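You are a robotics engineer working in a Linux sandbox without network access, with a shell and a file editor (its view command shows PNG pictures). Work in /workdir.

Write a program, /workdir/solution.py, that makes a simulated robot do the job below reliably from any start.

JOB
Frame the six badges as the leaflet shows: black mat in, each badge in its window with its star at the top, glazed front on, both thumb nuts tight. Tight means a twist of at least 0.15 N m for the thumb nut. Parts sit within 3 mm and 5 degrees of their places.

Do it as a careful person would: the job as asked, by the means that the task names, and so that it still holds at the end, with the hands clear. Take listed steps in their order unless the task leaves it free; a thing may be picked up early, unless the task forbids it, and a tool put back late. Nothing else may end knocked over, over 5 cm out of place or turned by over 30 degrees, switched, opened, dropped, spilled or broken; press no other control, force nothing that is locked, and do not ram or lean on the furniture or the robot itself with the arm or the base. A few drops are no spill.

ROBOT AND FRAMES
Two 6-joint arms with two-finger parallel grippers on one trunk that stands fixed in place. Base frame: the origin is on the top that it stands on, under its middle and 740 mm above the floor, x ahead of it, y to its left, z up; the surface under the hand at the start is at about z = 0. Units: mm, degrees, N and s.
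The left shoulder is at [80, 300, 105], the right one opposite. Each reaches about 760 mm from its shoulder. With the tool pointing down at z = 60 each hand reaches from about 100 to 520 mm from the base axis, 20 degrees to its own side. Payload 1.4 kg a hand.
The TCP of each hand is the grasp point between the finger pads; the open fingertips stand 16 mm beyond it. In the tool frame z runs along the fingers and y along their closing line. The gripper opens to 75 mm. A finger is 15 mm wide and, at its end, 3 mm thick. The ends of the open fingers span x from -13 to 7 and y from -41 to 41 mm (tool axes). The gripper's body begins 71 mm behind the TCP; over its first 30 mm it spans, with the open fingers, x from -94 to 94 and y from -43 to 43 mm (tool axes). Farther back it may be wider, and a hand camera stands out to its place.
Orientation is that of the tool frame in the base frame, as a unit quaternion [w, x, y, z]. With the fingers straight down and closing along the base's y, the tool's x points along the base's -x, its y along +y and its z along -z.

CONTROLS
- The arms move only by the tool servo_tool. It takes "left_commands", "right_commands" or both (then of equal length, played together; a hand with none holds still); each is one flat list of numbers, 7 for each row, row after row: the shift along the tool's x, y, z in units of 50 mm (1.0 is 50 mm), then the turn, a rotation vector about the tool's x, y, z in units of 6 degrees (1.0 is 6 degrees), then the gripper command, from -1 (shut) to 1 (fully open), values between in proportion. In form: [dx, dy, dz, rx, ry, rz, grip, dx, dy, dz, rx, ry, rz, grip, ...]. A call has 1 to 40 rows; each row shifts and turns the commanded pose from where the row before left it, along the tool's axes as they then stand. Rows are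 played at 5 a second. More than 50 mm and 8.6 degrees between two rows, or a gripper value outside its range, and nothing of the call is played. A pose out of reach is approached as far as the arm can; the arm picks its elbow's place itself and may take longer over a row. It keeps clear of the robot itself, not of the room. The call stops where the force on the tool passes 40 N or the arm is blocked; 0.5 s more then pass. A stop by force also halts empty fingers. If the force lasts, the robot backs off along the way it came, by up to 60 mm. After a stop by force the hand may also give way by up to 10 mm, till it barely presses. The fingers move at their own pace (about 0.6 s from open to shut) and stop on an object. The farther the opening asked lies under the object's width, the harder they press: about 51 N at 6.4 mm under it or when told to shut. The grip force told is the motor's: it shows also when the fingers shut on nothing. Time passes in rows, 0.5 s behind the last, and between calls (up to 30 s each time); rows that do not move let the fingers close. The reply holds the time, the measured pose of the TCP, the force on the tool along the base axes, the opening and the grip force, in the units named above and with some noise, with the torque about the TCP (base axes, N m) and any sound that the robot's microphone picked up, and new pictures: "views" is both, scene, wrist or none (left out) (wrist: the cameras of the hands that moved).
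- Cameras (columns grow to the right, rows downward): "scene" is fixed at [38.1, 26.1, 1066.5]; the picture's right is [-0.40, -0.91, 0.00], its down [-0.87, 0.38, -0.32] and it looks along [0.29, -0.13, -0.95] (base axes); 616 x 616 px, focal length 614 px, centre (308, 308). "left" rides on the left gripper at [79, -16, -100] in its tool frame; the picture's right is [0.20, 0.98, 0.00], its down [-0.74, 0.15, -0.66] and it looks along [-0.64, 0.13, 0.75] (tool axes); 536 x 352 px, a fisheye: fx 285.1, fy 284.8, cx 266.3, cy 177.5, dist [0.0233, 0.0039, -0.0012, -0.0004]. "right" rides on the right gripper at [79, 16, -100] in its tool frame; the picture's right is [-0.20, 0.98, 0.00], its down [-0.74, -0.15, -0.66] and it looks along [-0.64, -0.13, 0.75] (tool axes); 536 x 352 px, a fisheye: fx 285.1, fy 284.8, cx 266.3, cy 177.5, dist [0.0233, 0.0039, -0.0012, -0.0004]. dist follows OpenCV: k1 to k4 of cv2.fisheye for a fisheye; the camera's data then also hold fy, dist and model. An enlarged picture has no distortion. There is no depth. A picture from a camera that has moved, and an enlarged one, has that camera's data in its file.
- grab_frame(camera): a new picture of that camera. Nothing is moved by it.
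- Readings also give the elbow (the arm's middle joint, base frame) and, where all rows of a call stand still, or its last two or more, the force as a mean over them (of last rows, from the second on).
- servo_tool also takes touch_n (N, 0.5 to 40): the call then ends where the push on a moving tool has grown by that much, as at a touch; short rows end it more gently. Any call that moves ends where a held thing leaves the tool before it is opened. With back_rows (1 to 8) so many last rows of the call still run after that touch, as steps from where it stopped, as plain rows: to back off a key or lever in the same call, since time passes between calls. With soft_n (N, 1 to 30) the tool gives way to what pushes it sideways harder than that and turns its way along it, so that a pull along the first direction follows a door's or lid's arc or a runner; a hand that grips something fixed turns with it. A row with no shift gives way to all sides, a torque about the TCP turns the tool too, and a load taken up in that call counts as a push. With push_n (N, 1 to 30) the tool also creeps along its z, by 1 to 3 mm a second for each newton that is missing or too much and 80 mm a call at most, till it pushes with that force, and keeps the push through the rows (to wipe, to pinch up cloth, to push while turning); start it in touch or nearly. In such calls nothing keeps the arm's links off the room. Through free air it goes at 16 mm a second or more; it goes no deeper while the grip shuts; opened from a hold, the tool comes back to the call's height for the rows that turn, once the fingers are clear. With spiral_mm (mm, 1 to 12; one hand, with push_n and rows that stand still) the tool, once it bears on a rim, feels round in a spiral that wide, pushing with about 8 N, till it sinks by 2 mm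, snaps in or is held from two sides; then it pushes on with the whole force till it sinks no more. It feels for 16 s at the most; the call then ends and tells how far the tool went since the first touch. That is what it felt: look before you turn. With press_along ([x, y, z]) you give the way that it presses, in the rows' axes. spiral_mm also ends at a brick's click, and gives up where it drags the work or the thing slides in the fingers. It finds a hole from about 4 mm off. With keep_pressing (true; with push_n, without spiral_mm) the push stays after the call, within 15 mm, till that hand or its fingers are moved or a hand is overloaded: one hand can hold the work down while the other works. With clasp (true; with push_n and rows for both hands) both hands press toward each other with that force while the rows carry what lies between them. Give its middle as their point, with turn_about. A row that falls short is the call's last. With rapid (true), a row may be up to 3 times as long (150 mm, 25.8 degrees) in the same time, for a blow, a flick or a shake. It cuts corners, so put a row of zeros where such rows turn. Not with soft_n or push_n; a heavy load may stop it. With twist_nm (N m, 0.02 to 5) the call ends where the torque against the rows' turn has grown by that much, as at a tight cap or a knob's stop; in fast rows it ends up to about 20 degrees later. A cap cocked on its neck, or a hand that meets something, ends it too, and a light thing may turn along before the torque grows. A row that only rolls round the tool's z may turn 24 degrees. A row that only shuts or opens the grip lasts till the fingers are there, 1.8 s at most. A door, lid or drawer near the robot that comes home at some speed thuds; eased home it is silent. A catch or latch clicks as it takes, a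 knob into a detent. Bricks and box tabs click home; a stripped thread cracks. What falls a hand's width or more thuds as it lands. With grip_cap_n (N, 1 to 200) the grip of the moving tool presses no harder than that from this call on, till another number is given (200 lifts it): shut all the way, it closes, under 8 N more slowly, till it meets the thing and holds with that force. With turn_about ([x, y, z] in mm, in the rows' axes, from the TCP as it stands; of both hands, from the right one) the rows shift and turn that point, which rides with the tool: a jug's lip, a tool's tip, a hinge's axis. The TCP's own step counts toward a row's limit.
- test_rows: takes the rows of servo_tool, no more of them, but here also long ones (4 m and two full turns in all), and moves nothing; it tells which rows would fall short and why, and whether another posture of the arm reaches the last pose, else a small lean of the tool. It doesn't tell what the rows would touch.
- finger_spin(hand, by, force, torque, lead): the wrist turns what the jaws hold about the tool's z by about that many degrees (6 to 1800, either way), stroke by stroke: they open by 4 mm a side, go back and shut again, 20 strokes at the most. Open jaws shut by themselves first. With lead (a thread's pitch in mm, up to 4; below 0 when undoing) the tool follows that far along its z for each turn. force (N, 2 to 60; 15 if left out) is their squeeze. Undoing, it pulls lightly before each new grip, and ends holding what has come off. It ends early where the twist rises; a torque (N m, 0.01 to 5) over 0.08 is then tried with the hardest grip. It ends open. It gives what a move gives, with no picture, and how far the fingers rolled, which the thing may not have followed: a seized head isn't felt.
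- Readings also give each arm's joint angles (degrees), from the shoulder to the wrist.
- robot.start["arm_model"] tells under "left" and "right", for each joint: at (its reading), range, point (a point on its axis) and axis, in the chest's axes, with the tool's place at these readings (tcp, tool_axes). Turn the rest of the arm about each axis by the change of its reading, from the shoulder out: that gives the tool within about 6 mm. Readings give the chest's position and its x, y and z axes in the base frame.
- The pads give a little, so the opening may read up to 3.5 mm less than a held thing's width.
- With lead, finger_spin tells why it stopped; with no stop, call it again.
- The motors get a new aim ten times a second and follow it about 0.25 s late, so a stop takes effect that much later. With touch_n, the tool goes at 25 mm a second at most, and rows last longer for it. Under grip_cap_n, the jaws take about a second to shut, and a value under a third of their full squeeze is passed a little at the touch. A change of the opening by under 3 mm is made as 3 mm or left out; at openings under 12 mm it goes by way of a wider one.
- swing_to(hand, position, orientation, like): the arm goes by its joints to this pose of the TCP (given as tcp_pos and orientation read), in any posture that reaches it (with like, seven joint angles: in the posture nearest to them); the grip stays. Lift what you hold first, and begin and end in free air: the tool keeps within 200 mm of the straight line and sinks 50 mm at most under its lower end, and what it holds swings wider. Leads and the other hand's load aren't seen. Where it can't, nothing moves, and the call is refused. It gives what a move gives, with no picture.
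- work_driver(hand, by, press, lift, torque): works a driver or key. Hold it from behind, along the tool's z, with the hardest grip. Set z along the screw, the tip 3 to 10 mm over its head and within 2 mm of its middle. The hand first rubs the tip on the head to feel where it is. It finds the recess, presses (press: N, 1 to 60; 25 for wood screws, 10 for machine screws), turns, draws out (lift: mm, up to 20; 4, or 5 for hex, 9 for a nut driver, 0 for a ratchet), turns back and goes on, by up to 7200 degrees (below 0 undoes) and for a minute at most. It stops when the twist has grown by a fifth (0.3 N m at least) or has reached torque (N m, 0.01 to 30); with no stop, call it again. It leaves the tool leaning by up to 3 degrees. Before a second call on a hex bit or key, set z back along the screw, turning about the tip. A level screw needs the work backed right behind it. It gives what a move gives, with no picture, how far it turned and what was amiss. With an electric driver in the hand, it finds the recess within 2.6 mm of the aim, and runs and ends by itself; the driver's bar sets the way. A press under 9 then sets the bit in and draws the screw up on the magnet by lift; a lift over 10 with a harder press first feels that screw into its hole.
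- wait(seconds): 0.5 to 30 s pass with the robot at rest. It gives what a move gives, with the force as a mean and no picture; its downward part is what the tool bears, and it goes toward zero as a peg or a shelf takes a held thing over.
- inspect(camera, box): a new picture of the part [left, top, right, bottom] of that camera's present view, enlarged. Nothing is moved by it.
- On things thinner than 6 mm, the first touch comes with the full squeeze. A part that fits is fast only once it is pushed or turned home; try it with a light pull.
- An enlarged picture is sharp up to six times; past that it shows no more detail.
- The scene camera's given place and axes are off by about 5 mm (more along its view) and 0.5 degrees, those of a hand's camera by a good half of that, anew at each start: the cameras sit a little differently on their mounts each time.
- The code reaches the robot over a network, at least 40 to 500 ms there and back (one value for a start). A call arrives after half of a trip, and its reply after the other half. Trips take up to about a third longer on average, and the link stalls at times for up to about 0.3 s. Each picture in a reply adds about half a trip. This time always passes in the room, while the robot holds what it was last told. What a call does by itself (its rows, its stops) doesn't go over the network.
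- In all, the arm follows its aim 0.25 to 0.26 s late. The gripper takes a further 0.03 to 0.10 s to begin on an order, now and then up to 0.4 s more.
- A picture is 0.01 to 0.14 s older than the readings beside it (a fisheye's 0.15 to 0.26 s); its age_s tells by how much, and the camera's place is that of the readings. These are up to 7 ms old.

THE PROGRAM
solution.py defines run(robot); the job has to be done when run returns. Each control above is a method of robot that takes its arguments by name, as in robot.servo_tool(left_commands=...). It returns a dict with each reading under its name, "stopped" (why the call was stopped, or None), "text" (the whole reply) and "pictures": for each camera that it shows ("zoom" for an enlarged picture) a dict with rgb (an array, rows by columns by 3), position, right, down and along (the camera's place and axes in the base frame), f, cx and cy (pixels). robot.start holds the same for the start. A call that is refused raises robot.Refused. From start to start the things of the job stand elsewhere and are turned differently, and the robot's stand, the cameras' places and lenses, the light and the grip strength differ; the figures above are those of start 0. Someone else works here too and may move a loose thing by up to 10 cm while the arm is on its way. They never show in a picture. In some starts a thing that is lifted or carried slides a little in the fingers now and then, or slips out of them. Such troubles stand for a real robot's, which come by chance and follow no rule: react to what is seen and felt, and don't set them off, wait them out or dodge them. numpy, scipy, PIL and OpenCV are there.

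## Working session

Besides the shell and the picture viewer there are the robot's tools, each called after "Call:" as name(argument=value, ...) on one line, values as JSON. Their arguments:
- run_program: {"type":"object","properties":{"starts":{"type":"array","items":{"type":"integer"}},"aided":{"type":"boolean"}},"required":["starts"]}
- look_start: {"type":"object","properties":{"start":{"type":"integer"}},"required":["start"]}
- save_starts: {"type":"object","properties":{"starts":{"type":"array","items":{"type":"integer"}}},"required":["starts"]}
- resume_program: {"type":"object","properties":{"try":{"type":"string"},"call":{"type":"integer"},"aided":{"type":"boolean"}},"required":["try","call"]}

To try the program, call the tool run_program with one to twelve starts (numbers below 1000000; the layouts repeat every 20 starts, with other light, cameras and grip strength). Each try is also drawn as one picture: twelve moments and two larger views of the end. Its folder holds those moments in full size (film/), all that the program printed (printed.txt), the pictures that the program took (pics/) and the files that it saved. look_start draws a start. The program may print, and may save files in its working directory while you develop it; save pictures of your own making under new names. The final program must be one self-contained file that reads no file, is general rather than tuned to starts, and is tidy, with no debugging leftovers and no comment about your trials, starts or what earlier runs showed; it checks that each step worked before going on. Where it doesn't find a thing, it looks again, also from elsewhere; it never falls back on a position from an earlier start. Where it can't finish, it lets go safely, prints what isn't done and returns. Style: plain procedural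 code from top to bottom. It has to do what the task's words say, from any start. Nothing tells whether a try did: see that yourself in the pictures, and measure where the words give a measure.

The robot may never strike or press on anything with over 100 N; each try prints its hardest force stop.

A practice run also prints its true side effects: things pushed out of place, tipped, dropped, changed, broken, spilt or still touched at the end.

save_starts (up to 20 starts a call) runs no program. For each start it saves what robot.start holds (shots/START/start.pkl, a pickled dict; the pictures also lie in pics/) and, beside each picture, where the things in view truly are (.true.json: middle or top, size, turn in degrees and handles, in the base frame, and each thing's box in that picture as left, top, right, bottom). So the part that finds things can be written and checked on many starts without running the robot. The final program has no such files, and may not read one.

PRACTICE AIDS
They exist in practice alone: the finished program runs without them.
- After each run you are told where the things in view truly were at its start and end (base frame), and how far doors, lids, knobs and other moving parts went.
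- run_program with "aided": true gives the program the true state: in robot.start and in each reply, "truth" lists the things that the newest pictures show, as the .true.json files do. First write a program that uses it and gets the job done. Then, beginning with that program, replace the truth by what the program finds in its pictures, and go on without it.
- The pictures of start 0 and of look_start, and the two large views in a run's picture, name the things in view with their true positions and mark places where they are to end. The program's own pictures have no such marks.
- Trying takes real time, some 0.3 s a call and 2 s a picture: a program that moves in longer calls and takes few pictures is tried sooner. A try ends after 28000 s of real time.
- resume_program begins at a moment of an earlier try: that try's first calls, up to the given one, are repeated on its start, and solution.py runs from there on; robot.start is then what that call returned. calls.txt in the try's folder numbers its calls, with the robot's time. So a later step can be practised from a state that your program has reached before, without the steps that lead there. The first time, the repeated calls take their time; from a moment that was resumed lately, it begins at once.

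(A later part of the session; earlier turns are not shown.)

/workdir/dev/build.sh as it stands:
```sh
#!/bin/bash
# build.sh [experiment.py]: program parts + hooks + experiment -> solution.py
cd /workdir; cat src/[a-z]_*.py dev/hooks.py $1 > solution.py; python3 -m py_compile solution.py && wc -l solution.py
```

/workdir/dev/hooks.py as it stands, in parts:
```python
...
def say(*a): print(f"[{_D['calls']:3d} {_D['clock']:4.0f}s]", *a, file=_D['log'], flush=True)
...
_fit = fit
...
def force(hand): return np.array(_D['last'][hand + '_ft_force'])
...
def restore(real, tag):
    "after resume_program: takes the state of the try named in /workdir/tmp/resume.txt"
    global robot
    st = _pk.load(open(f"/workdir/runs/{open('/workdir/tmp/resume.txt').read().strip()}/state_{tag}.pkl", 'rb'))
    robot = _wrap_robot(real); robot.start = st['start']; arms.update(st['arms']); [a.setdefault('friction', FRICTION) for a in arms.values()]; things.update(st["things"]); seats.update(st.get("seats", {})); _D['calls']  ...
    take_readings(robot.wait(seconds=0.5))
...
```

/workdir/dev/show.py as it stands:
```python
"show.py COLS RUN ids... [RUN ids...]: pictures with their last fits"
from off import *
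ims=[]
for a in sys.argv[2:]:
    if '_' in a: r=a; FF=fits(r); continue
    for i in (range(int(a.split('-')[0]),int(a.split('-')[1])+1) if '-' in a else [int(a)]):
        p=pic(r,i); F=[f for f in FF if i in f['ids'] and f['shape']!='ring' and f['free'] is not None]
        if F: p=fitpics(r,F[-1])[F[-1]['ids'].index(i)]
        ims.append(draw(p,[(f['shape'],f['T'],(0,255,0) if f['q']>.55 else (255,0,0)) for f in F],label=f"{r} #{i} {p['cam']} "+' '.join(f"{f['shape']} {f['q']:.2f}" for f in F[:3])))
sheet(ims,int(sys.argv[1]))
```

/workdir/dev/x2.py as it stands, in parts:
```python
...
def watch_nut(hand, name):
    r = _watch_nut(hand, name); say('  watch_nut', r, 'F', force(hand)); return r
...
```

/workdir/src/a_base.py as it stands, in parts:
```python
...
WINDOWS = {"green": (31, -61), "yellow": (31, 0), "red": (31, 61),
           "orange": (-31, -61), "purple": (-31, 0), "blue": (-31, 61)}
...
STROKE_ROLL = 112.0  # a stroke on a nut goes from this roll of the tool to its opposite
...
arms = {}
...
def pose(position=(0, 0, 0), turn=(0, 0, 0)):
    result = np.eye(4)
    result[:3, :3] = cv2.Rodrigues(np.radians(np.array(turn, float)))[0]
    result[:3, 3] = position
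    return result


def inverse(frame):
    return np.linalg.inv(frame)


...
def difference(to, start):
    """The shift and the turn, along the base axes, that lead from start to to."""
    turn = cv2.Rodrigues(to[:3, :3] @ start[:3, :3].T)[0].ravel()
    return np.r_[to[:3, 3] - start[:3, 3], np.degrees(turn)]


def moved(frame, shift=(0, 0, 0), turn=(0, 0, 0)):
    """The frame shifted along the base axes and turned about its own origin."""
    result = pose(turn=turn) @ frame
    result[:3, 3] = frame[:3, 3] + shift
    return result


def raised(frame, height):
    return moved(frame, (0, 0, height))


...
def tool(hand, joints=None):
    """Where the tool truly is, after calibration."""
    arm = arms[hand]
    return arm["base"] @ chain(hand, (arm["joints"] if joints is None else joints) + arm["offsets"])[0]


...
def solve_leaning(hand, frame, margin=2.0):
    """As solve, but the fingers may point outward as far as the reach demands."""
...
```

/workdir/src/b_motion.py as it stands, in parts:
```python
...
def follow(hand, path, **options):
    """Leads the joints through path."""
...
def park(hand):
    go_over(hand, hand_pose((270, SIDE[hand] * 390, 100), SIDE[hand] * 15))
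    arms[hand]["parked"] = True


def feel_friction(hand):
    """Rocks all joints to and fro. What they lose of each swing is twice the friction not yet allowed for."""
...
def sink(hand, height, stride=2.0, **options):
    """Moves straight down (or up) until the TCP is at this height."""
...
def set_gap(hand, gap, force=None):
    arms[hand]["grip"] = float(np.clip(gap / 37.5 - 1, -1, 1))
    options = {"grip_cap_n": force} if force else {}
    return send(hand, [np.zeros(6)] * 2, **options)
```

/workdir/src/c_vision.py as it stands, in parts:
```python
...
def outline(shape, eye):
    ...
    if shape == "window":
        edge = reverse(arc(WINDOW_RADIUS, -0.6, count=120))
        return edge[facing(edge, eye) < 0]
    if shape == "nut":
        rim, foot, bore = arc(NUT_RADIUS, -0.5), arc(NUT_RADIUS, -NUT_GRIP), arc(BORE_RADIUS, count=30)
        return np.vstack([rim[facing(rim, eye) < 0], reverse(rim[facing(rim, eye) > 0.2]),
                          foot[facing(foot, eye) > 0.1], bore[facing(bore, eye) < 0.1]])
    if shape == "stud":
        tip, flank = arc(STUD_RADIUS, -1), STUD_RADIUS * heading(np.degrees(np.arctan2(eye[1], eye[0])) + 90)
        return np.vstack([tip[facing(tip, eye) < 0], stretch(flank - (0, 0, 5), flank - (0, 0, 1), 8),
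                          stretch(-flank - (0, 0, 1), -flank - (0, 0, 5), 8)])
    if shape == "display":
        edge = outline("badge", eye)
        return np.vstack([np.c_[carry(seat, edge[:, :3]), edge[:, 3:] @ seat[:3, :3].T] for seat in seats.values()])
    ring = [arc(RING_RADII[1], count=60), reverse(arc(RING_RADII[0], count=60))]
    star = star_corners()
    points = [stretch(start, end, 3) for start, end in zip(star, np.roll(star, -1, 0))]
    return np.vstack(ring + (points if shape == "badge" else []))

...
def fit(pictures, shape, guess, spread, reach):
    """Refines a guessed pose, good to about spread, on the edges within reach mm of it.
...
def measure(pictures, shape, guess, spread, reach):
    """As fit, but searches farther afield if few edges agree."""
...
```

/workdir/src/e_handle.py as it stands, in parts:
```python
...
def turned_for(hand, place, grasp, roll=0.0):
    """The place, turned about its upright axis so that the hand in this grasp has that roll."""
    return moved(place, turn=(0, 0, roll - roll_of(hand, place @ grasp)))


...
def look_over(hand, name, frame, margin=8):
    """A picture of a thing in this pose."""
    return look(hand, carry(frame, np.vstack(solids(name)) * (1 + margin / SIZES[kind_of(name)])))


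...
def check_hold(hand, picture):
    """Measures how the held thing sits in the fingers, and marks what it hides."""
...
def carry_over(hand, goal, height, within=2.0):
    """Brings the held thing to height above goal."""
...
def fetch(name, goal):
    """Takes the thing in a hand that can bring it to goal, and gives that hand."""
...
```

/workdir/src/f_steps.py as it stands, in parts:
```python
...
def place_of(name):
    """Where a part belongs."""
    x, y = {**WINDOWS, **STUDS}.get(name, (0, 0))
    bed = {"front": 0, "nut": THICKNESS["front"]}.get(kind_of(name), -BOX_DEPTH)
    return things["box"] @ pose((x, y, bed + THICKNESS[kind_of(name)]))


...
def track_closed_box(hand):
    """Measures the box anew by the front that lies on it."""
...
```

View /workdir/tmp/a.png

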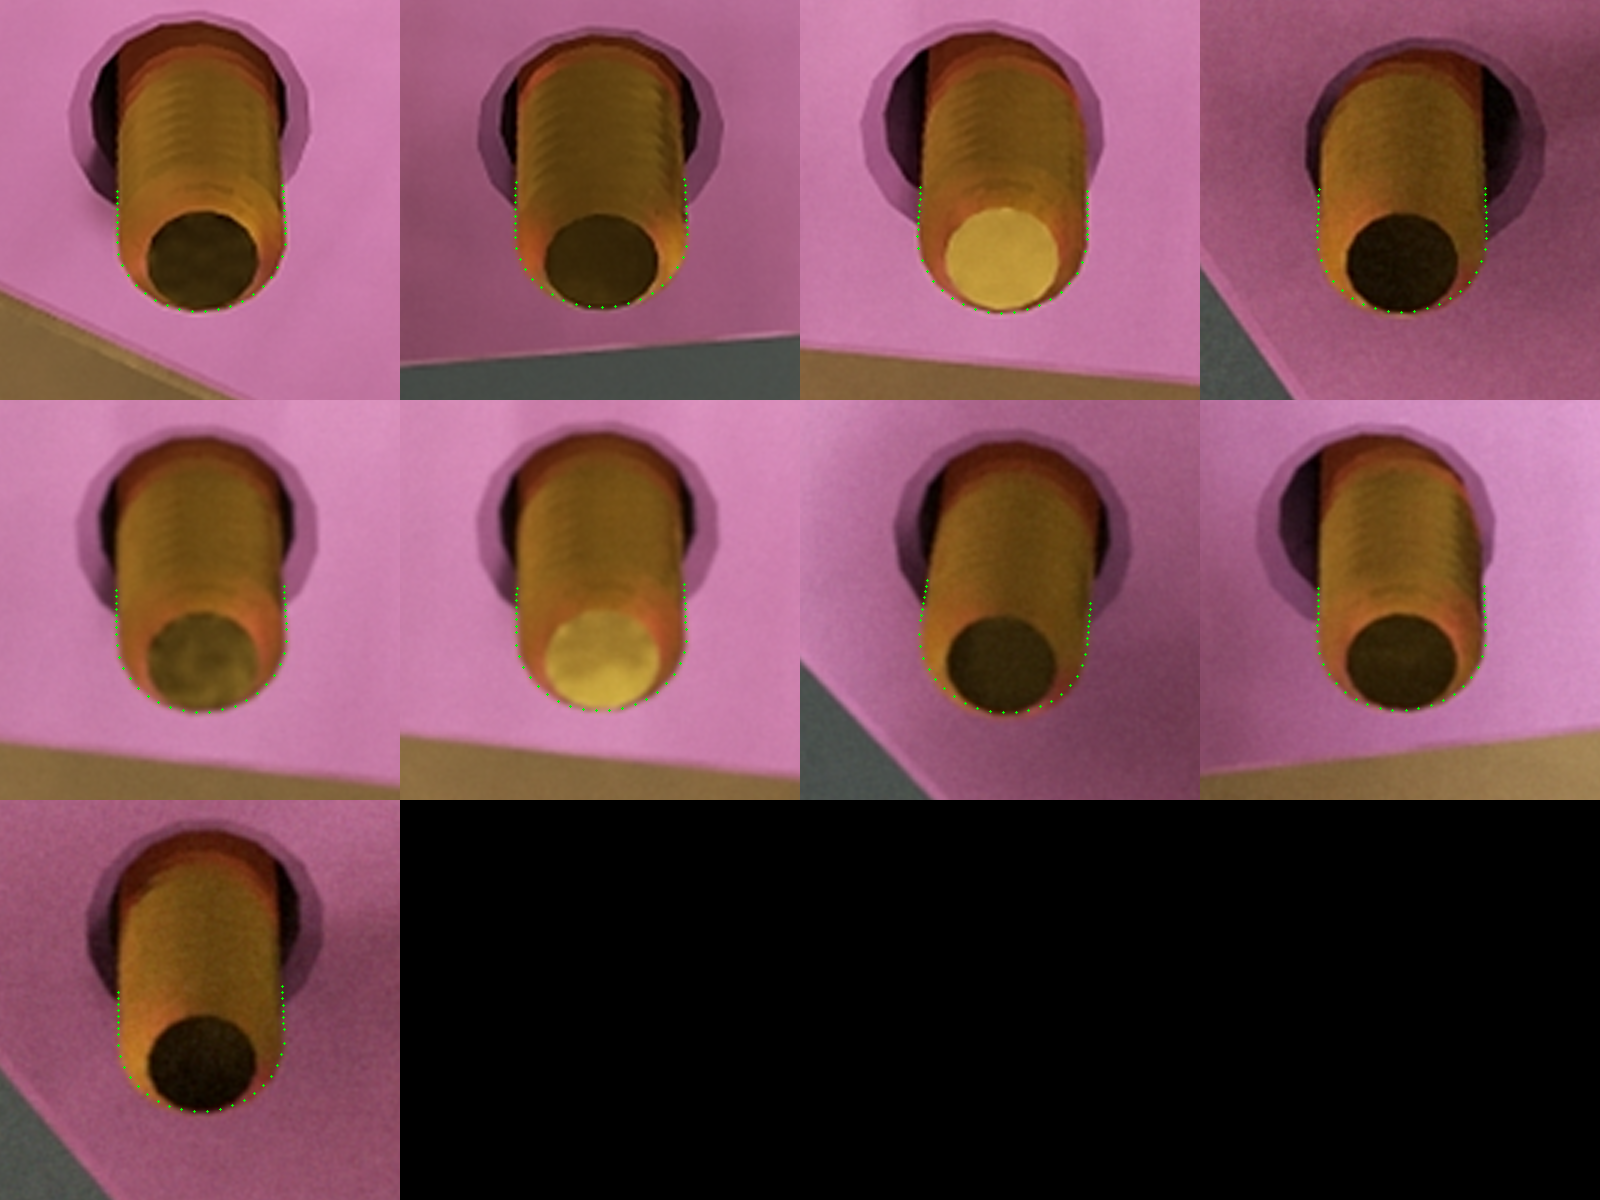

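```bash
cd /workdir; sed -i 's/tip, flank = arc(STUD_RADIUS, -1), /tip, flank = arc(STUD_RADIUS, -1.5), /; s/stretch(flank - (0, 0, 5), flank - (0, 0, 1), 8)/stretch(flank - (0, 0, 5), flank - (0, 0, 1.5), 8)/; s/stretch(-flank - (0, 0, 1), -flank/stretch(-flank - (0, 0, 1.5), -flank/' src/c_vision.py
cat > dev/x6.py <<'E'
def badges_now(hand):
    p = look_over(hand, 'front', place_of('front'), 4); B, q = measure([p], 'front', place_of('front'), (4, 4, 3, 1, 1, 2), 5); B = B @ pose((0, 0, -15)); out = ''
    for n, (x, y) in WINDOWS.items():
        g = B @ pose((x, y, -5)); T, q = _fit([p], 'badge', g, (4, 4, 1, 1, 1, 8), 3); e = difference(inverse(g) @ T, np.eye(4))
        if q > .7: out += f' | {n[0]} {e[0]:4.1f} {e[1]:4.1f} {e[5]:4.1f}'
    say('## badges', out)
def trial(hand, name, aim, release):
    arm = arms[hand]; say('## TRIAL', aim, 'release' if release else 'push')
    goal = lambda off: turned_for(hand, place_of(name) @ pose(off), inverse(arm['in hand']), STROKE_ROLL)
    carry_over(hand, goal((0, 0, 0)), 28, 2.0)
    track_closed_box(hand)
    p = look_over(hand, 'nut', raised(tool(hand) @ arm['in hand'], -5), 14); check_hold(hand, p)
    g = raised(place_of(name), -6); T, q = fit([p], 'stud', g, (2, 2, .05, .1, .1, .1), 2.5)
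    off = (inverse(g) @ T)[:3, 3]; say('## stud', off, q)
    for _ in range(3):
        carry_over(hand, goal(off + (*aim, 0)), 11.5, 0.4)
        e = watch_nut(hand, name) - off; say('## hover', e)
        if np.linalg.norm(e[:2] - aim) < 0.45: break
    badges_now(hand)
    seat = tool(hand)[2, 3] - e[2]
    sink(hand, seat + (8 if release else 3), 1.0)
    say('## sunk', watch_nut(hand, name) - off, 'F', force(hand)); badges_now(hand)
    set_gap(hand, 30); track_closed_box(hand)
    g = raised(place_of(name) @ pose(off), 7); T, q = fit([look_over(hand, 'nut', g, 12)], 'nut', g, (2, 2, 3, 3, 3, .1), 3)
    say('## released', difference(T, raised(g, -7)), q); badges_now(hand)
    set_gap(hand, 0, 25); badges_now(hand)
    s = tool(hand); follow(hand, [solve_leaning(hand, moved(s, (0, 0, .3 * k), (0, 0, .5 * k))) for k in range(1, 4)])
    arm['in hand'] = inverse(tool(hand)) @ T
    sink(hand, tool(hand)[2, 3] + 8, 1.0); sink(hand, tool(hand)[2, 3] + 8, 2.0); say('## lifted', watch_nut(hand, name), 'F', force(hand))
def run(real):
    restore(real, 'g'); name = 'left nut'
    try:
        for h in ('left',):
            park(h); feel_friction(h); say('## friction', arms[h]['friction'])
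        hand = fetch('nut', place_of(name))
        for aim, release in (((0, 0), 1), ((.8, 0), 1), ((0, .8), 1), ((-1.3, 0), 1), ((0, -1.3), 1), ((0, 0), 0), ((.6, 0), 0), ((0, .6), 0)):
            trial(hand, name, np.array(aim), release)
    except Exception: print(_tb.format_exc()[-600:])
E
echo 023_start23 > tmp/resume.txt; dev/build.sh dev/x6.py; grep 'checkpoint g' runs/023_start23/log.txt
```

```text
1440 solution.py
[ 29   75s] == checkpoint get_ready real 141
[108  269s] == checkpoint g real 397
[128  311s] == checkpoint green real 441
[278  622s] == checkpoint g real 822
[314  697s] == checkpoint g real 946
```

Call:
resume_program(try="runs/023_start23", call=314)

```text
start 23: the program ran to its end; ended at 956 s after 171 calls; force stops 0; side effects: none; picture: runs/025_start23/film.png
truly, at the start (base frame, mm): window mat middle [459.0, -102.0, 21.0], turned -90.0 degrees; glazed front middle [439.0, 418.0, 27.0], turned -90.0 degrees; red souvenir badge middle [275.0, -102.0, 20.0], turned -55.0 degrees; yellow souvenir badge middle [345.0, -172.0, 20.0], turned -140.0 degrees; green souvenir badge middle [275.0, -32.0, 20.0], turned -70.0 degrees; blue souvenir badge middle [345.0, -32.0, 20.0], turned -115.0 degrees; purple souvenir badge middle [275.0, -172.0, 20.0], turned -30.0 degrees; orange souvenir badge middle [345.0, -102.0, 20.0], turned -130.0 degrees; thumb nut middle [292.0, 375.0, 16.0], turned -90.0 degrees; thumb nut middle [292.0, 455.0, 16.0], turned -90.0 degrees; badge frame work board middle [387.0, 160.0, 10.0], turned -90.0 degrees; shadow box middle [342.0, 160.0, 30.0], turned -90.0 degrees; badge frame leaflet middle [644.0, 150.0, 133.0], turned -91.0 degrees
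truly, at the end (base frame, mm): window mat middle [342.0, 160.0, 17.0], turned -90.0 degrees; glazed front middle [342.0, 160.0, 35.0], turned -90.0 degrees; red souvenir badge middle [372.0, 221.0, 19.0], turned -88.0 degrees; yellow souvenir badge middle [372.0, 160.0, 19.0], turned -89.0 degrees; green souvenir badge middle [372.0, 99.0, 19.0], turned -89.0 degrees; blue souvenir badge middle [310.0, 221.0, 19.0], turned -90.0 degrees; purple souvenir badge middle [310.0, 160.0, 19.0], turned -89.0 degrees; orange souvenir badge middle [310.0, 99.0, 19.0], turned -90.0 degrees; thumb nut middle [353.0, 230.0, 37.0], turned 41.0 degrees; thumb nut middle [292.0, 455.0, 16.0], turned -90.0 degrees; shadow box middle [342.0, 160.0, 30.0], turned -90.0 degrees; badge frame work board middle [387.0, 160.0, 10.0], turned -90.0 degrees; badge frame leaflet middle [644.0, 150.0, 133.0], turned -91.0 degrees
 8, 1.0); sink(hand, tool(hand)[2, 3] + 8, 2.0); say('## lifted', watch_nut(hand, name), 'F', force(hand))
                                                                                                   ~~~~~~~~~^^^^^^^^^^^^
  File "solution.py", line 1199, in watch_nut
    check_hold(hand, look_over(hand, "nut", tool(hand) @ arms[hand]["in hand"], 12))
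    ~~~~~~~~~~^^^^^^^^^^^^^^^^^^^^^^^^^^^^^^^^^^^^^^^^^^^^^^^^^^^^^^^^^^^^^^^^^^^^^^
  File "solution.py", line 933, in check_hold
    raise RuntimeError(f"the {name} is no longer in the hand")
RuntimeError: the nut is no longer in the hand
```

```bash
cd /workdir; grep -E '##|!!|XX|settle|sink' runs/025_start23/log.txt | sed 's/settle left \[[^]]*\]/settle/' | cut -c1-150
```

```text
[323  720s] ## friction [0.45 0.28 1.15 1.08 1.14 1.07]
[330  731s]   settle 1.0 2 -> [-0.2   0.58  0.41 -0.11 -0.31 -0.1 ]
[332  735s]   settle 1.0 2 -> [ 0.03 -0.49  0.41  0.23 -0.14 -0.16]
[334  737s]   sink left 44.7->31.1 err [ 0.48 -0.1   1.15 -0.   -0.   -0.  ] F [-0.5  0.6  1.3]
[336  741s]   sink left 31.1->45.1 err [ 0.97  0.45  2.22  0.3  -0.54  0.11] F [ 0.7  0.3 -3.7]
[336  741s] ## TRIAL [0 0] release
[339  751s]   settle 2.0 3 12 -> [-0.66  0.41  0.3  -0.1   0.    0.06]
[341  751s] ## stud [-0.7   0.53 -0.  ] 1.0
[346  765s]   settle 0.4 6 12 -> [-0.01 -0.24  0.35  0.11  0.06  0.04]
[348  765s] ## hover [ 0.65  0.22 11.58]
[354  781s]   settle 0.4 6 12 -> [ 0.14  0.    0.   -0.04  0.12 -0.06]
[356  781s] ## hover [-0.3   0.07 10.87]
[357  781s] ## badges  | y -1.0  1.3 -0.2 | r -0.6  1.1 -1.6 | p -0.5  1.1 -0.3 | b -1.9  1.3  0.2
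[358  784s]   sink left 73.9->71.0 err [-0.53 -0.1  -0.32 -0.   -0.    0.  ] F [-0.5 -0.4  1.4]
[360  784s] ## sunk [ 1.49 -0.9   7.82] F [-0.5 -0.4  1.4]
[361  784s] ## badges  | y -0.7  1.1  0.5 | r -1.0  1.1 -0.9 | p -0.2  0.8  0.4 | b -0.7  1.0  0.2
[364  788s] ## released [ 1.72 -0.56  6.3  -0.21  0.48  0.  ] 0.8405797101449275
[365  788s] ## badges  | y -0.7  1.1  0.5 | r -1.0  1.1 -0.9 | p -0.2  0.8  0.4 | b -0.7  1.0  0.2
[367  792s] ## badges  | y -0.7  1.1  0.5 | r -1.0  1.1 -0.9 | p -0.2  0.8  0.3 | b -0.7  1.0  0.2
[369  796s]   sink left 73.6->81.6 err [ 3.8   0.37  1.15  0.14 -0.39  0.09] F [-0.2  0.2 -3.5]
[370  798s]   sink left 82.8->90.8 err [-1.39 -0.38  0.67 -0.   -0.   -0.  ] F [ 0.2  0.6 -3.1]
[372  798s] ## lifted [ 0.69 -0.33 28.62] F [ 0.2  0.6 -3.1]
[372  798s] ## TRIAL [0.8 0. ] release
[374  804s]   settle 2.0 3 12 -> [-0.49 -0.35  0.43 -0.   -0.17  0.27]
[376  804s] ## stud [ 0.76  0.28 -0.  ] 1.0
[380  816s]   settle 0.4 6 12 -> [-0.   -0.1  -0.32  0.   -0.08 -0.19]
[382  816s] ## hover [ 1.13 -0.04 11.66]
[383  816s] ## badges  | y -0.7  1.2  0.5 | r -1.0  1.0 -0.9 | p -0.2  0.8  0.3 | b -0.7  1.0  0.3
[384  820s]   sink left 73.6->70.0 err [-0.83 -0.42  0.57 -0.   -0.   -0.  ] F [0.  0.1 1.3]
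[386  820s] ## sunk [ 0.42 -0.14  8.61] F [0.  0.1 1.3]
[387  820s] ## badges  | y -0.7  1.2  0.5 | r -1.0  1.1 -0.9 | p -0.2  0.8  0.3 | b -0.7  1.0  0.2
[390  823s] ## released [ 0.29 -0.3   6.31 -0.06  0.18  0.  ] 0.8405797101449275
[391  823s] ## badges  | y -0.7  1.2  0.5 | r -1.1  1.0 -0.9 | p -0.2  0.8  0.3 | b -0.7  1.0  0.2
[393  828s] ## badges  | y -0.7  1.2  0.5 | r -1.1  1.0 -0.9 | p -0.2  0.8  0.3 | b -0.7  1.0  0.3
[395  832s]   sink left 73.7->81.7 err [ 1.9   0.32  1.19  0.09 -0.07  0.09] F [-0.6  0.6 -3.1]
[396  834s]   sink left 82.9->90.9 err [ 1.11 -0.2   1.4  -0.14 -0.19  0.07] F [ 0.1  0.8 -3.1]
[398  834s] ## lifted [ 2.84  0.48 28.1 ] F [ 0.1  0.8 -3.1]
[398  834s] ## TRIAL [0.  0.8] release
[400  840s]   settle 2.0 3 12 -> [ 0.3  -0.88  0.84  0.13 -0.37  0.07]
[402  840s] ## stud [ 0.8   0.49 -0.  ] 1.0
[408  857s]   settle 0.4 6 12 -> [-0.71  0.47  0.93  0.1  -0.16  0.05]
[410  857s] ## hover [ 0.99  0.29 10.62]
[412  863s]   settle 0.4 6 12 -> [-0.03 -0.37 -0.62  0.13 -0.12 -0.03]
[414  863s] ## hover [ 0.02  0.99 12.29]
[415  863s] ## badges  | y -0.7  1.2  0.4 | r -1.1  1.0 -0.9 | p -0.2  0.8  0.3 | b -0.7  0.9  0.2
[416  867s]   sink left 75.8->71.5 err [ 0.58 -1.09  0.54 -0.05 -0.25 -0.16] F [0.3 0.2 1.5]
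[418  867s] ## sunk [ 0.7  -2.31  7.65] F [0.3 0.2 1.5]
[419  867s] ## badges  | y -0.9  0.3 -0.2 | r -0.7  0.5  2.0 | p -1.2  0.7  0.4 | b -1.2  1.0 -0.9
[422  870s] ## released [-1.14 -0.59  6.52 -0.21  0.09  0.  ] 0.855072463768116
[423  870s] ## badges  | y -0.9  0.3 -0.1 | r -0.7  0.5  2.0 | p -1.2  0.7  0.5 | b -1.2  1.0 -0.9
[425  874s] ## badges  | y -0.9  0.3  0.0 | r -0.7  0.5  2.0 | p -1.2  0.7  0.4 | b -1.2  1.0 -0.8
[427  879s]   sink left 75.1->83.1 err [ 2.62 -0.08  1.62  0.11 -0.23  0.09] F [ 0.   0.8 -3.3]
[428  881s]   sink left 84.7->92.7 err [0.8  0.09 0.48 0.   0.   0.  ] F [ 0.1  0.2 -2.6]
[430  881s] ## lifted [ 0.88  0.06 29.24] F [ 0.1  0.2 -2.6]
[430  881s] ## TRIAL [-1.3  0. ] release
[432  887s]   settle 2.0 3 12 -> [ 0.46 -0.31 -0.46 -0.06 -0.05 -0.02]
[434  887s] ## stud [-0.49  0.32 -0.  ] 1.0
[435  891s]   settle 0.4 6 12 -> [-0.09 -0.36 -0.47  0.11  0.04  0.08]
[437  891s] ## hover [-0.62  0.15 12.31]
[441  902s]   settle 0.4 6 12 -> [-0.07  0.23  0.69 -0.02  0.07  0.02]
[443  902s] ## hover [-1.12 -0.12 10.62]
[444  902s] ## badges  | y -0.9  0.4 -0.2 | r -0.7  0.5  2.1 | p -1.2  0.7  0.4 | b -1.2  1.0 -0.9
[445  906s]   sink left 74.3->71.7 err [ 1.47 -0.06  0.17  0.11 -0.23  0.  ] F [0.4 1.9 2.2]
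[447  906s] ## sunk [ 0.53 -0.32  8.36] F [0.4 1.9 2.2]
[448  906s] ## badges  | y -0.9  0.3 -0.1 | r -0.8  0.5  2.2 | p -1.1  0.6  0.4 | b -1.3  0.9 -0.8
[451  909s] ## released [ 0.5  -0.31  6.43 -0.04 -0.04 -0.  ] 0.855072463768116
[452  909s] ## badges  | y -0.9  0.3 -0.1 | r -0.8  0.5  2.2 | p -1.1  0.6  0.4 | b -1.3  0.9 -0.8
[454  913s] ## badges  | y -0.9  0.3 -0.2 | r -0.7  0.5  2.1 | p -1.1  0.7  0.4 | b -1.3  0.9 -0.8
[456  918s]   sink left 74.5->82.5 err [ 2.81  0.23  2.26  0.21 -0.46  0.49] F [-0.2  1.6 -2.3]
[457  920s]   sink left 84.8->92.8 err [0.7  0.08 0.58 0.   0.   0.  ] F [ 0.  -0.2 -3.5]
[459  920s] ## lifted [-0.51  0.37 28.83] F [ 0.  -0.2 -3.5]
[459  920s] ## TRIAL [ 0.  -1.3] release
[461  926s]   settle 2.0 3 12 -> [-0.04  0.28 -0.35 -0.23  0.21  0.04]
[463  926s] ## stud [ 0.11 -0.11  0.  ] 0.9411764705882353
[467  937s]   settle 0.4 6 12 -> [ 0.03  0.23  0.35  0.01 -0.41 -0.17]
[469  937s] ## hover [ 0.13 -1.72 11.7 ]
[470  937s] ## badges  | y -0.9  0.4 -0.2 | r -0.8  0.5  2.2 | p -1.1  0.6  0.4 | b -1.3  0.9 -0.8
[471  941s]   sink left 75.5->71.8 err [ 0.19 -0.39  1.71 -0.   -0.   -0.  ] F [ 0.2 -0.5  2.4]
[473  941s] ## sunk [ 0.35 -1.74  9.77] F [ 0.2 -0.5  2.4]
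[474  941s] ## badges  | y -0.9  0.4 -0.3 | r -0.8  0.5  2.2 | p -1.1  0.6  0.5 | b -1.3  0.9 -0.8
[477  944s] ## released [-0.07  1.01  8.22  0.28  0.14  0.  ] 0.07692307692307693
[478  944s] ## badges  | y -0.9  0.5 -0.3 | r -0.7  0.6  2.1 | p -1.0  0.7  0.4 | b -1.2  1.0 -0.8
[480  949s] ## badges  | y -0.9  0.5 -0.1 | r -0.7  0.6  2.1 | p -1.0  0.7  0.4 | b -1.2  1.0 -0.8
[482  954s]   sink left 78.2->86.2 err [ 2.8   0.13  0.96  0.07 -0.48 -0.  ] F [ 0.4  0.3 -3.1]
[483  955s]   sink left 87.1->95.1 err [-0.5  -0.15  0.08 -0.   -0.   -0.  ] F [ 0.2  1.7 -2.5]
```

```bash
cd /workdir/dev; ls ../runs/025_start23/p*.png | tail -1; n=$(ls ../runs/025_start23/p*.png | wc -l); python3 show.py 4 025_23 $((n-7))-$n
```

```text
../runs/025_start23/p080.png
```

View /workdir/tmp/a.png

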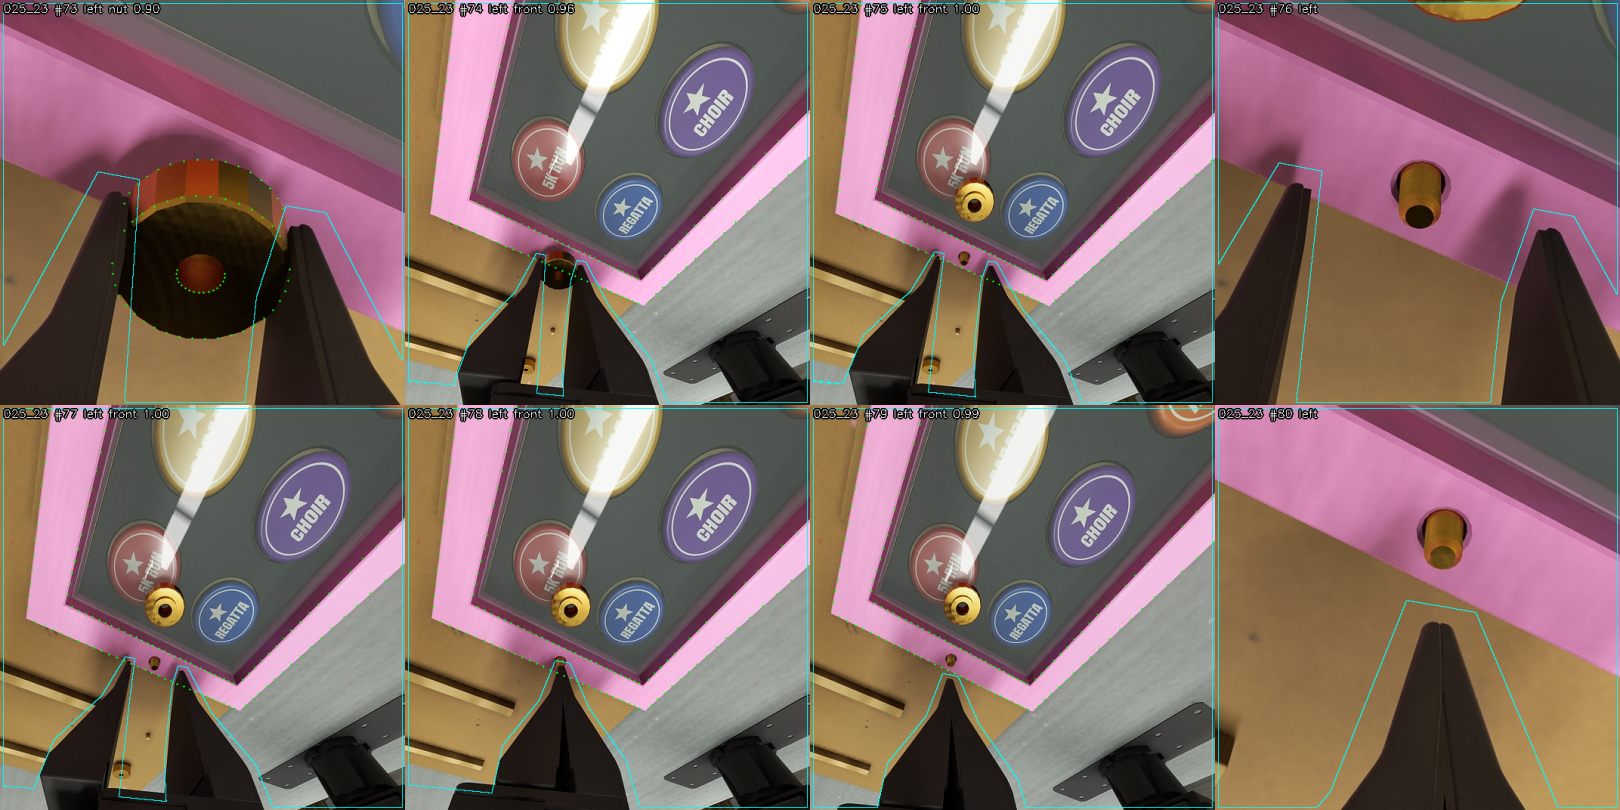

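```bash
cd /workdir && ls && wc -l src/*.py && cat src/a_base.py src/b_motion.py
```

```text
__pycache__
dev
pics
runs
shots
solution.py
src
start0
tmp
  194 src/a_base.py
  147 src/b_motion.py
  308 src/c_vision.py
  198 src/d_find.py
  210 src/e_handle.py
  210 src/f_steps.py
   62 src/g_run.py
 1329 total
"""Frames six badges in the shadow box: mat, badges, glazed front, two thumb nuts.

Units are mm and degrees. A pose is a 4 x 4 matrix in the base frame. A thing's own
frame lies in the middle of its top face, with z up and x toward the top of the picture.
"""
import cv2
import numpy as np
from scipy.optimize import least_squares

# The leaflet: the badges in the order of its steps, each with its window's place in the mat.
WINDOWS = {"green": (31, -61), "yellow": (31, 0), "red": (31, 61),
           "orange": (-31, -61), "purple": (-31, 0), "blue": (-31, 61)}
HUES = {"red": 357, "orange": 29, "yellow": 50, "green": 142, "blue": 217, "purple": 272}

# The kit.
FRAME_OUTER, FRAME_INNER, MAT_HALF = (85, 115), (65, 95), (64, 94)
BOX_TOP, BOX_DEPTH, BOARD_TOP, CHAMFER = 27.0, 13.0, 9.0, 1.5
STUD_Y, STUD_HEIGHT, STUD_RADIUS, PITCH = 105.0, 23.0, 3.0, 1.0
STUDS = {"left nut": (0, STUD_Y), "right nut": (0, -STUD_Y)}
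WINDOW_RADIUS, BADGE_RADIUS = 23.0, 22.0
NUT_RADIUS, NUT_GRIP, BORE_RADIUS = 11.72, 9.4, 3.2
RING_RADII, STAR_OFFSET, STAR_RADII = (17.4, 18.4), 7.2, (7.4, 2.8)
THICKNESS = {"box": 18.0, "front": 15.0, "mat": 3.0, "badge": 8.0, "nut": 14.0}
SIZES = {"box": 115, "front": 115, "mat": 94, "badge": 22, "nut": 12}  # from the middle to the end

# The robot.
SIDE = {"left": 1, "right": -1}
JOINTS = [0, 1, 3, 4, 5, 6]
FRICTION = np.array([0.5, 0.15, 1.2, 1.2, 1.1, 1.0])  # about how far each joint trails its aim
FRICTION_PER_MM = np.array([0, 0.0043, 0, 0, 0, 0])  # the shoulder's grows with the reach
SAG = np.array([0, 0, 0.35, 0, 0, 0])
FINGERTIP, TRUNK_RADIUS = 16.0, 80.0
# For each kind of thing: the opening with which to come down, its width in the grip, and the squeeze.
GRIPS = {"mat": (36, 18, 25), "badge": (57, 44, 25), "front": (40, 20, 50), "nut": (40, 24, 25)}
HOVER = {"mat": 18, "badge": 17, "front": 30, "nut": 22}  # how far above its place a thing is lined up
CLEAR_HEIGHT = 65.0  # above the studs and their nuts, the highest things on the board
STROKE_ROLL = 112.0  # a stroke on a nut goes from this roll of the tool to its opposite
NUDGES = [(0, 0), (0, 0), (0, 1.2), (0, -1.2), (1.2, 0), (-1.2, 0), (0, 0)]  # aims in turn at a stud
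TWIST = 0.3  # N m; twice what the nuts need

robot = None
arms = {}
things = {}  # name -> the pose in which it was last seen
seats = {}  # badge -> its measured pose in the box's frame


# ---------------------------------------------------------------- poses

def pose(position=(0, 0, 0), turn=(0, 0, 0)):
    result = np.eye(4)
    result[:3, :3] = cv2.Rodrigues(np.radians(np.array(turn, float)))[0]
    result[:3, 3] = position
    return result


def inverse(frame):
    return np.linalg.inv(frame)


def carry(frame, points):
    return np.asarray(points, float) @ frame[:3, :3].T + frame[:3, 3]


def difference(to, start):
    """The shift and the turn, along the base axes, that lead from start to to."""
    turn = cv2.Rodrigues(to[:3, :3] @ start[:3, :3].T)[0].ravel()
    return np.r_[to[:3, 3] - start[:3, 3], np.degrees(turn)]


def moved(frame, shift=(0, 0, 0), turn=(0, 0, 0)):
    """The frame shifted along the base axes and turned about its own origin."""
    result = pose(turn=turn) @ frame
    result[:3, 3] = frame[:3, 3] + shift
    return result


def raised(frame, height):
    return moved(frame, (0, 0, height))


def yaw_of(frame):
    return np.degrees(np.arctan2(frame[1, 0], frame[0, 0]))


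def tilt_of(frame):
    return np.degrees(np.arccos(min(1.0, abs(frame[2, 2]))))


def levelled(frame):
    return pose(frame[:3, 3], (0, 0, yaw_of(frame)))


def wrapped(angle, period=360):
    return (angle + period / 2) % period - period / 2


def heading(angle):
    return np.array([np.cos(np.radians(angle)), np.sin(np.radians(angle)), 0.0])


def hand_pose(tips, yaw, tilt=0.0):
    """The tool pointing down with its fingertips at tips. Its camera looks toward yaw,
    and the fingers point forward by tilt."""
    return pose(tips, (0, 0, yaw)) @ pose(turn=(0, 180 - tilt, 0)) @ pose((0, 0, -FINGERTIP))


def kind_of(name):
    return "badge" if name in WINDOWS else name.split()[-1]


# ---------------------------------------------------------------- the arms' geometry

def set_up_arm(hand):
    start = robot.start
    model, chest = start["arm_model"][hand], np.array(start["chest position"])
    axes = np.array(model["axis"])[JOINTS]
    u, _, vt = np.linalg.svd(np.array(model["tool_axes"]).T)
    rest = pose(np.array(model["tcp"]) + chest)
    rest[:3, :3] = u @ vt
    at = np.array(model["at"])[JOINTS]
    mount = inverse(rest) @ camera_pose(start["pictures"][hand])
    arms[hand] = {
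        "at": at, "range": np.array(model["range"])[JOINTS], "rest": rest,
        "points": np.array(model["point"])[JOINTS] + chest,
        "axes": axes / np.linalg.norm(axes, axis=1)[:, None],
        "stated mount": mount, "mount": mount, "offsets": np.zeros(6), "base": np.eye(4),
        "joints": at, "slack": np.zeros(6), "friction": FRICTION, "grip": 1.0, "gap": start[hand + "_finger_gap"],
        "held": None, "in hand": None, "taken from": None, "parked": False,
        "spread": [30, 30, 15, 4, 4, 6]}


def chain(hand, joints):
    """The tool's pose as the robot reads it at these joint angles, and its Jacobian."""
    arm, frame, axes, points = arms[hand], np.eye(4), [], []
    for axis, point, angle in zip(arm["axes"], arm["points"], joints - arm["at"]):
        axes.append(frame[:3, :3] @ axis)
        points.append(carry(frame, point))
        link = pose(turn=axis * angle)
        link[:3, 3] = point - link[:3, :3] @ point
        frame = frame @ link
    frame = frame @ arm["rest"]
    shifts = np.radians(np.cross(axes, frame[:3, 3] - np.array(points)))
    return frame, np.hstack([shifts, axes]).T


def unchain(hand, frame, joints):
    """The joint angles at which the robot reads this pose, or None."""
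    for _ in range(30):
        now, jacobian = chain(hand, joints)
        error = difference(frame, now)
        if np.abs(error).max() < 2e-3:
            return joints
        step = np.linalg.solve(jacobian.T @ jacobian + 1e-4 * np.eye(6), jacobian.T @ error)
        joints = joints + step * min(1.0, 25 / np.abs(step).max())
    return None


def tool(hand, joints=None):
    """Where the tool truly is, after calibration."""
    arm = arms[hand]
    return arm["base"] @ chain(hand, (arm["joints"] if joints is None else joints) + arm["offsets"])[0]


def bearing(hand, point):
    """The direction and the distance of a point from the arm's upright axis."""
    x, y = point[:2] - carry(arms[hand]["base"], arms[hand]["points"][0])[:2]
    return np.degrees(np.arctan2(y, x)), np.hypot(x, y)


def solve(hand, frame, margin=2.0):
    """The joint readings that truly bring the tool to this pose, or None if it is out of reach."""
    arm = arms[hand]
    frame = inverse(arm["base"]) @ frame
    azimuth = np.degrees(np.arctan2(*(frame[:3, 3] - arm["points"][0])[1::-1]))
    roll = wrapped(yaw_of(frame) + 180 - azimuth)
    guess = np.array([azimuth * arm["axes"][0, 2], 25, 90, 65, 90, roll * arm["axes"][5, 2]])
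    joints = unchain(hand, frame, guess)
    if joints is None:
        return None
    joints = joints - arm["offsets"]
    low, high = arm["range"].T
    return joints if np.all((joints > low + margin) & (joints < high - margin)) and joints[2] > 25 else None


def solve_leaning(hand, frame, margin=2.0):
    """As solve, but the fingers may point outward as far as the reach demands."""
    outward = heading(bearing(hand, frame[:3, 3])[0] - 90)
    for lean in range(0, 41, 1):
        joints = solve(hand, moved(frame, turn=outward * lean), margin)
        if joints is not None:
            return joints
    raise RuntimeError(f"the {hand} hand cannot reach {frame[:3, 3].round()}")


# ---------------------------------------------------------------- moving

def take_readings(reply):
    for hand, arm in arms.items():
        w, *vector = reply[hand + "_orientation"]
        size = max(np.linalg.norm(vector), 1e-9)
        frame = pose(reply[hand + "_tcp_pos"], np.array(vector) / size * np.degrees(2 * np.arctan2(size, w)))
        read = np.array(reply[hand + "_joint angles"])[JOINTS]
        joints = unchain(hand, frame, read)
        arm["joints"] = read if joints is None else joints
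        arm["gap"] = reply[hand + "_finger_gap"]
    return reply


def send(hand, rows, **options):
    for first in range(0, len(rows), 40):
        commands = [float(value) for row in rows[first:first + 40] for value in (*row, arms[hand]["grip"])]
        reply = take_readings(robot.servo_tool(**{hand + "_commands": commands}, **options))
        if reply["stopped"]:
            arms[hand]["slack"] = SAG / FRICTION
            break
    return reply


def aim_for(hand, joints):
    """The commanded pose under which the joints, trailing by their friction, stand at these angles."""
    arm = arms[hand]
    reach = bearing(hand, carry(tool(hand, joints), (0, 0, -100)))[1]
    return chain(hand, joints - SAG + arm["slack"] * (arm["friction"] + FRICTION_PER_MM * reach))[0]


def follow(hand, path, **options):
    """Leads the joints through path."""
    arm, rows = arms[hand], []
    joints = arm["joints"]
    aim = aim_for(hand, joints)
    for goal in path:
        arm["slack"] = np.where(np.abs(goal - joints) > 0.01, np.sign(goal - joints), arm["slack"])
        step = difference(aim_for(hand, goal), aim)
        count = int(max(np.linalg.norm(step[:3]) / 48, np.linalg.norm(step[3:]) / 8.3)) + 1
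        for _ in range(count):
            rows.append(np.r_[step[:3] @ aim[:3, :3] / 50, step[3:] @ aim[:3, :3] / 6] / count)
            aim = moved(aim, step[:3] / count, step[3:] / count)
        joints = goal
    arm["parked"] = False
    return send(hand, rows, **options)


def line(hand, start, end, stride):
    """Joint angles along the straight way between two poses, stride mm apart."""
    step = difference(end, start)
    count = int(max(np.linalg.norm(step[:3]) / stride, np.linalg.norm(step[3:5]) / 5)) + 1
    path = [solve_leaning(hand, moved(start, step[:3] * share, step[3:] * share))
            for share in np.linspace(0, 1, count + 1)[1:]]
    return path


def underhang(hand, frame):
    """How far the fingertips, or what they hold, reach below the TCP in this pose."""
    arm = arms[hand]
    points = [(-7, 0, FINGERTIP), (7, 0, FINGERTIP)]
    if arm["held"]:
        points = np.vstack([points, carry(arm["in hand"], np.vstack(solids(arm["held"])))])
    return frame[2, 3] - carry(frame, points)[:, 2].min()


def travel(hand, goal):
    """Goes to goal up, across and down, with the other hand out of the way."""
    other = "left" if hand == "right" else "right"
    if not arms[other]["parked"]:
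        park(other)
    go_over(hand, goal)


def go_over(hand, goal):
    start = tool(hand)
    ends = [raised(frame, max(0, CLEAR_HEIGHT + underhang(hand, frame) - frame[2, 3])) for frame in (start, goal)]
    step = difference(goal, start)
    if np.linalg.norm(step[:2]) < 15 and np.linalg.norm(step[3:]) < 10:
        path = line(hand, start, goal, 8)
    else:
        path = line(hand, start, ends[0], 12)
        first, last = path[-1], solve_leaning(hand, ends[1])
        count = int(max(np.linalg.norm(step[:2]) / 28, np.abs(last - first).max() / 7)) + 1
        for share in np.linspace(0, 1, count + 1)[1:]:
            between = tool(hand, first + share * (last - first))
            between[:3, 3] = ends[0][:3, 3] + share * (ends[1][:3, 3] - ends[0][:3, 3])
            path.append(solve_leaning(hand, between))
        path += line(hand, ends[1], goal, 12)
    expect_free(follow(hand, path + path[-1:]))


def expect_free(reply):
    if reply["stopped"]:
        raise RuntimeError(f"a move was stopped: {reply['stopped']}")


def park(hand):
    go_over(hand, hand_pose((270, SIDE[hand] * 390, 100), SIDE[hand] * 15))
    arms[hand]["parked"] = True


def feel_friction(hand):
    """Rocks all joints to and fro. What they lose of each swing is twice the friction not yet allowed for."""
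    arm, losses = arms[hand], []
    middle = arm["joints"]
    for side in (1, -1, 1, -1, 1, -1, 1):
        goal = middle + side * np.array([1, 1, -1, 1.5, 1.5, 1.5])
        expect_free(follow(hand, np.linspace(arm["joints"], goal, 9)[1:]))
        losses.append(np.sign(goal - middle) * (goal - arm["joints"]))
    arm["friction"] = arm["friction"] + np.clip(np.mean(losses[1:], 0) / 2, -0.5, 0.5)


def settle(hand, goal, within, tries, lever=0):
    """Brings the tool exactly to goal. Every joint backs off and comes in slowly from the side
    from which it will go on down, so that friction and backlash are the same each time."""
    arm = arms[hand]
    joints = solve_leaning(hand, goal, 3.0)
    down = np.linalg.solve(chain(hand, joints + arm["offsets"])[1], [0, 0, -1, 0, 0, 0])
    back = np.where(np.abs(down) > 0.02, np.sign(down), 1) * [0.8, 0.6, 0.7, 0.7, 0.8, 1.0]
    for attempt in range(tries):
        end = joints if attempt < 2 else (joints + arm["joints"]) / 2
        path = line(hand, tool(hand), tool(hand, end - back), 8)
        expect_free(follow(hand, path + [end - back * share for share in (1, 0.9, 0.7, 0.5, 0.3, 0.15, 0.05, 0)]))
        error = difference(tool(hand, joints), tool(hand))
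        if attempt > 0 and error[2] < -3.5:
            raise RuntimeError(f"something is in the way of the {hand} hand")
        if np.hypot(np.linalg.norm(error[:2]), lever * np.radians(error[5])) < within and abs(error[2]) < within + 1.2:
            break
    return error


def sink(hand, height, stride=2.0, **options):
    """Moves straight down (or up) until the TCP is at this height."""
    start = tool(hand)
    path = line(hand, start, raised(start, height - start[2, 3]), stride)
    for joints in path:
        joints[[0, 4, 5]] = arms[hand]["joints"][[0, 4, 5]]
    return follow(hand, path, **options)


def set_gap(hand, gap, force=None):
    arms[hand]["grip"] = float(np.clip(gap / 37.5 - 1, -1, 1))
    options = {"grip_cap_n": force} if force else {}
    return send(hand, [np.zeros(6)] * 2, **options)
```

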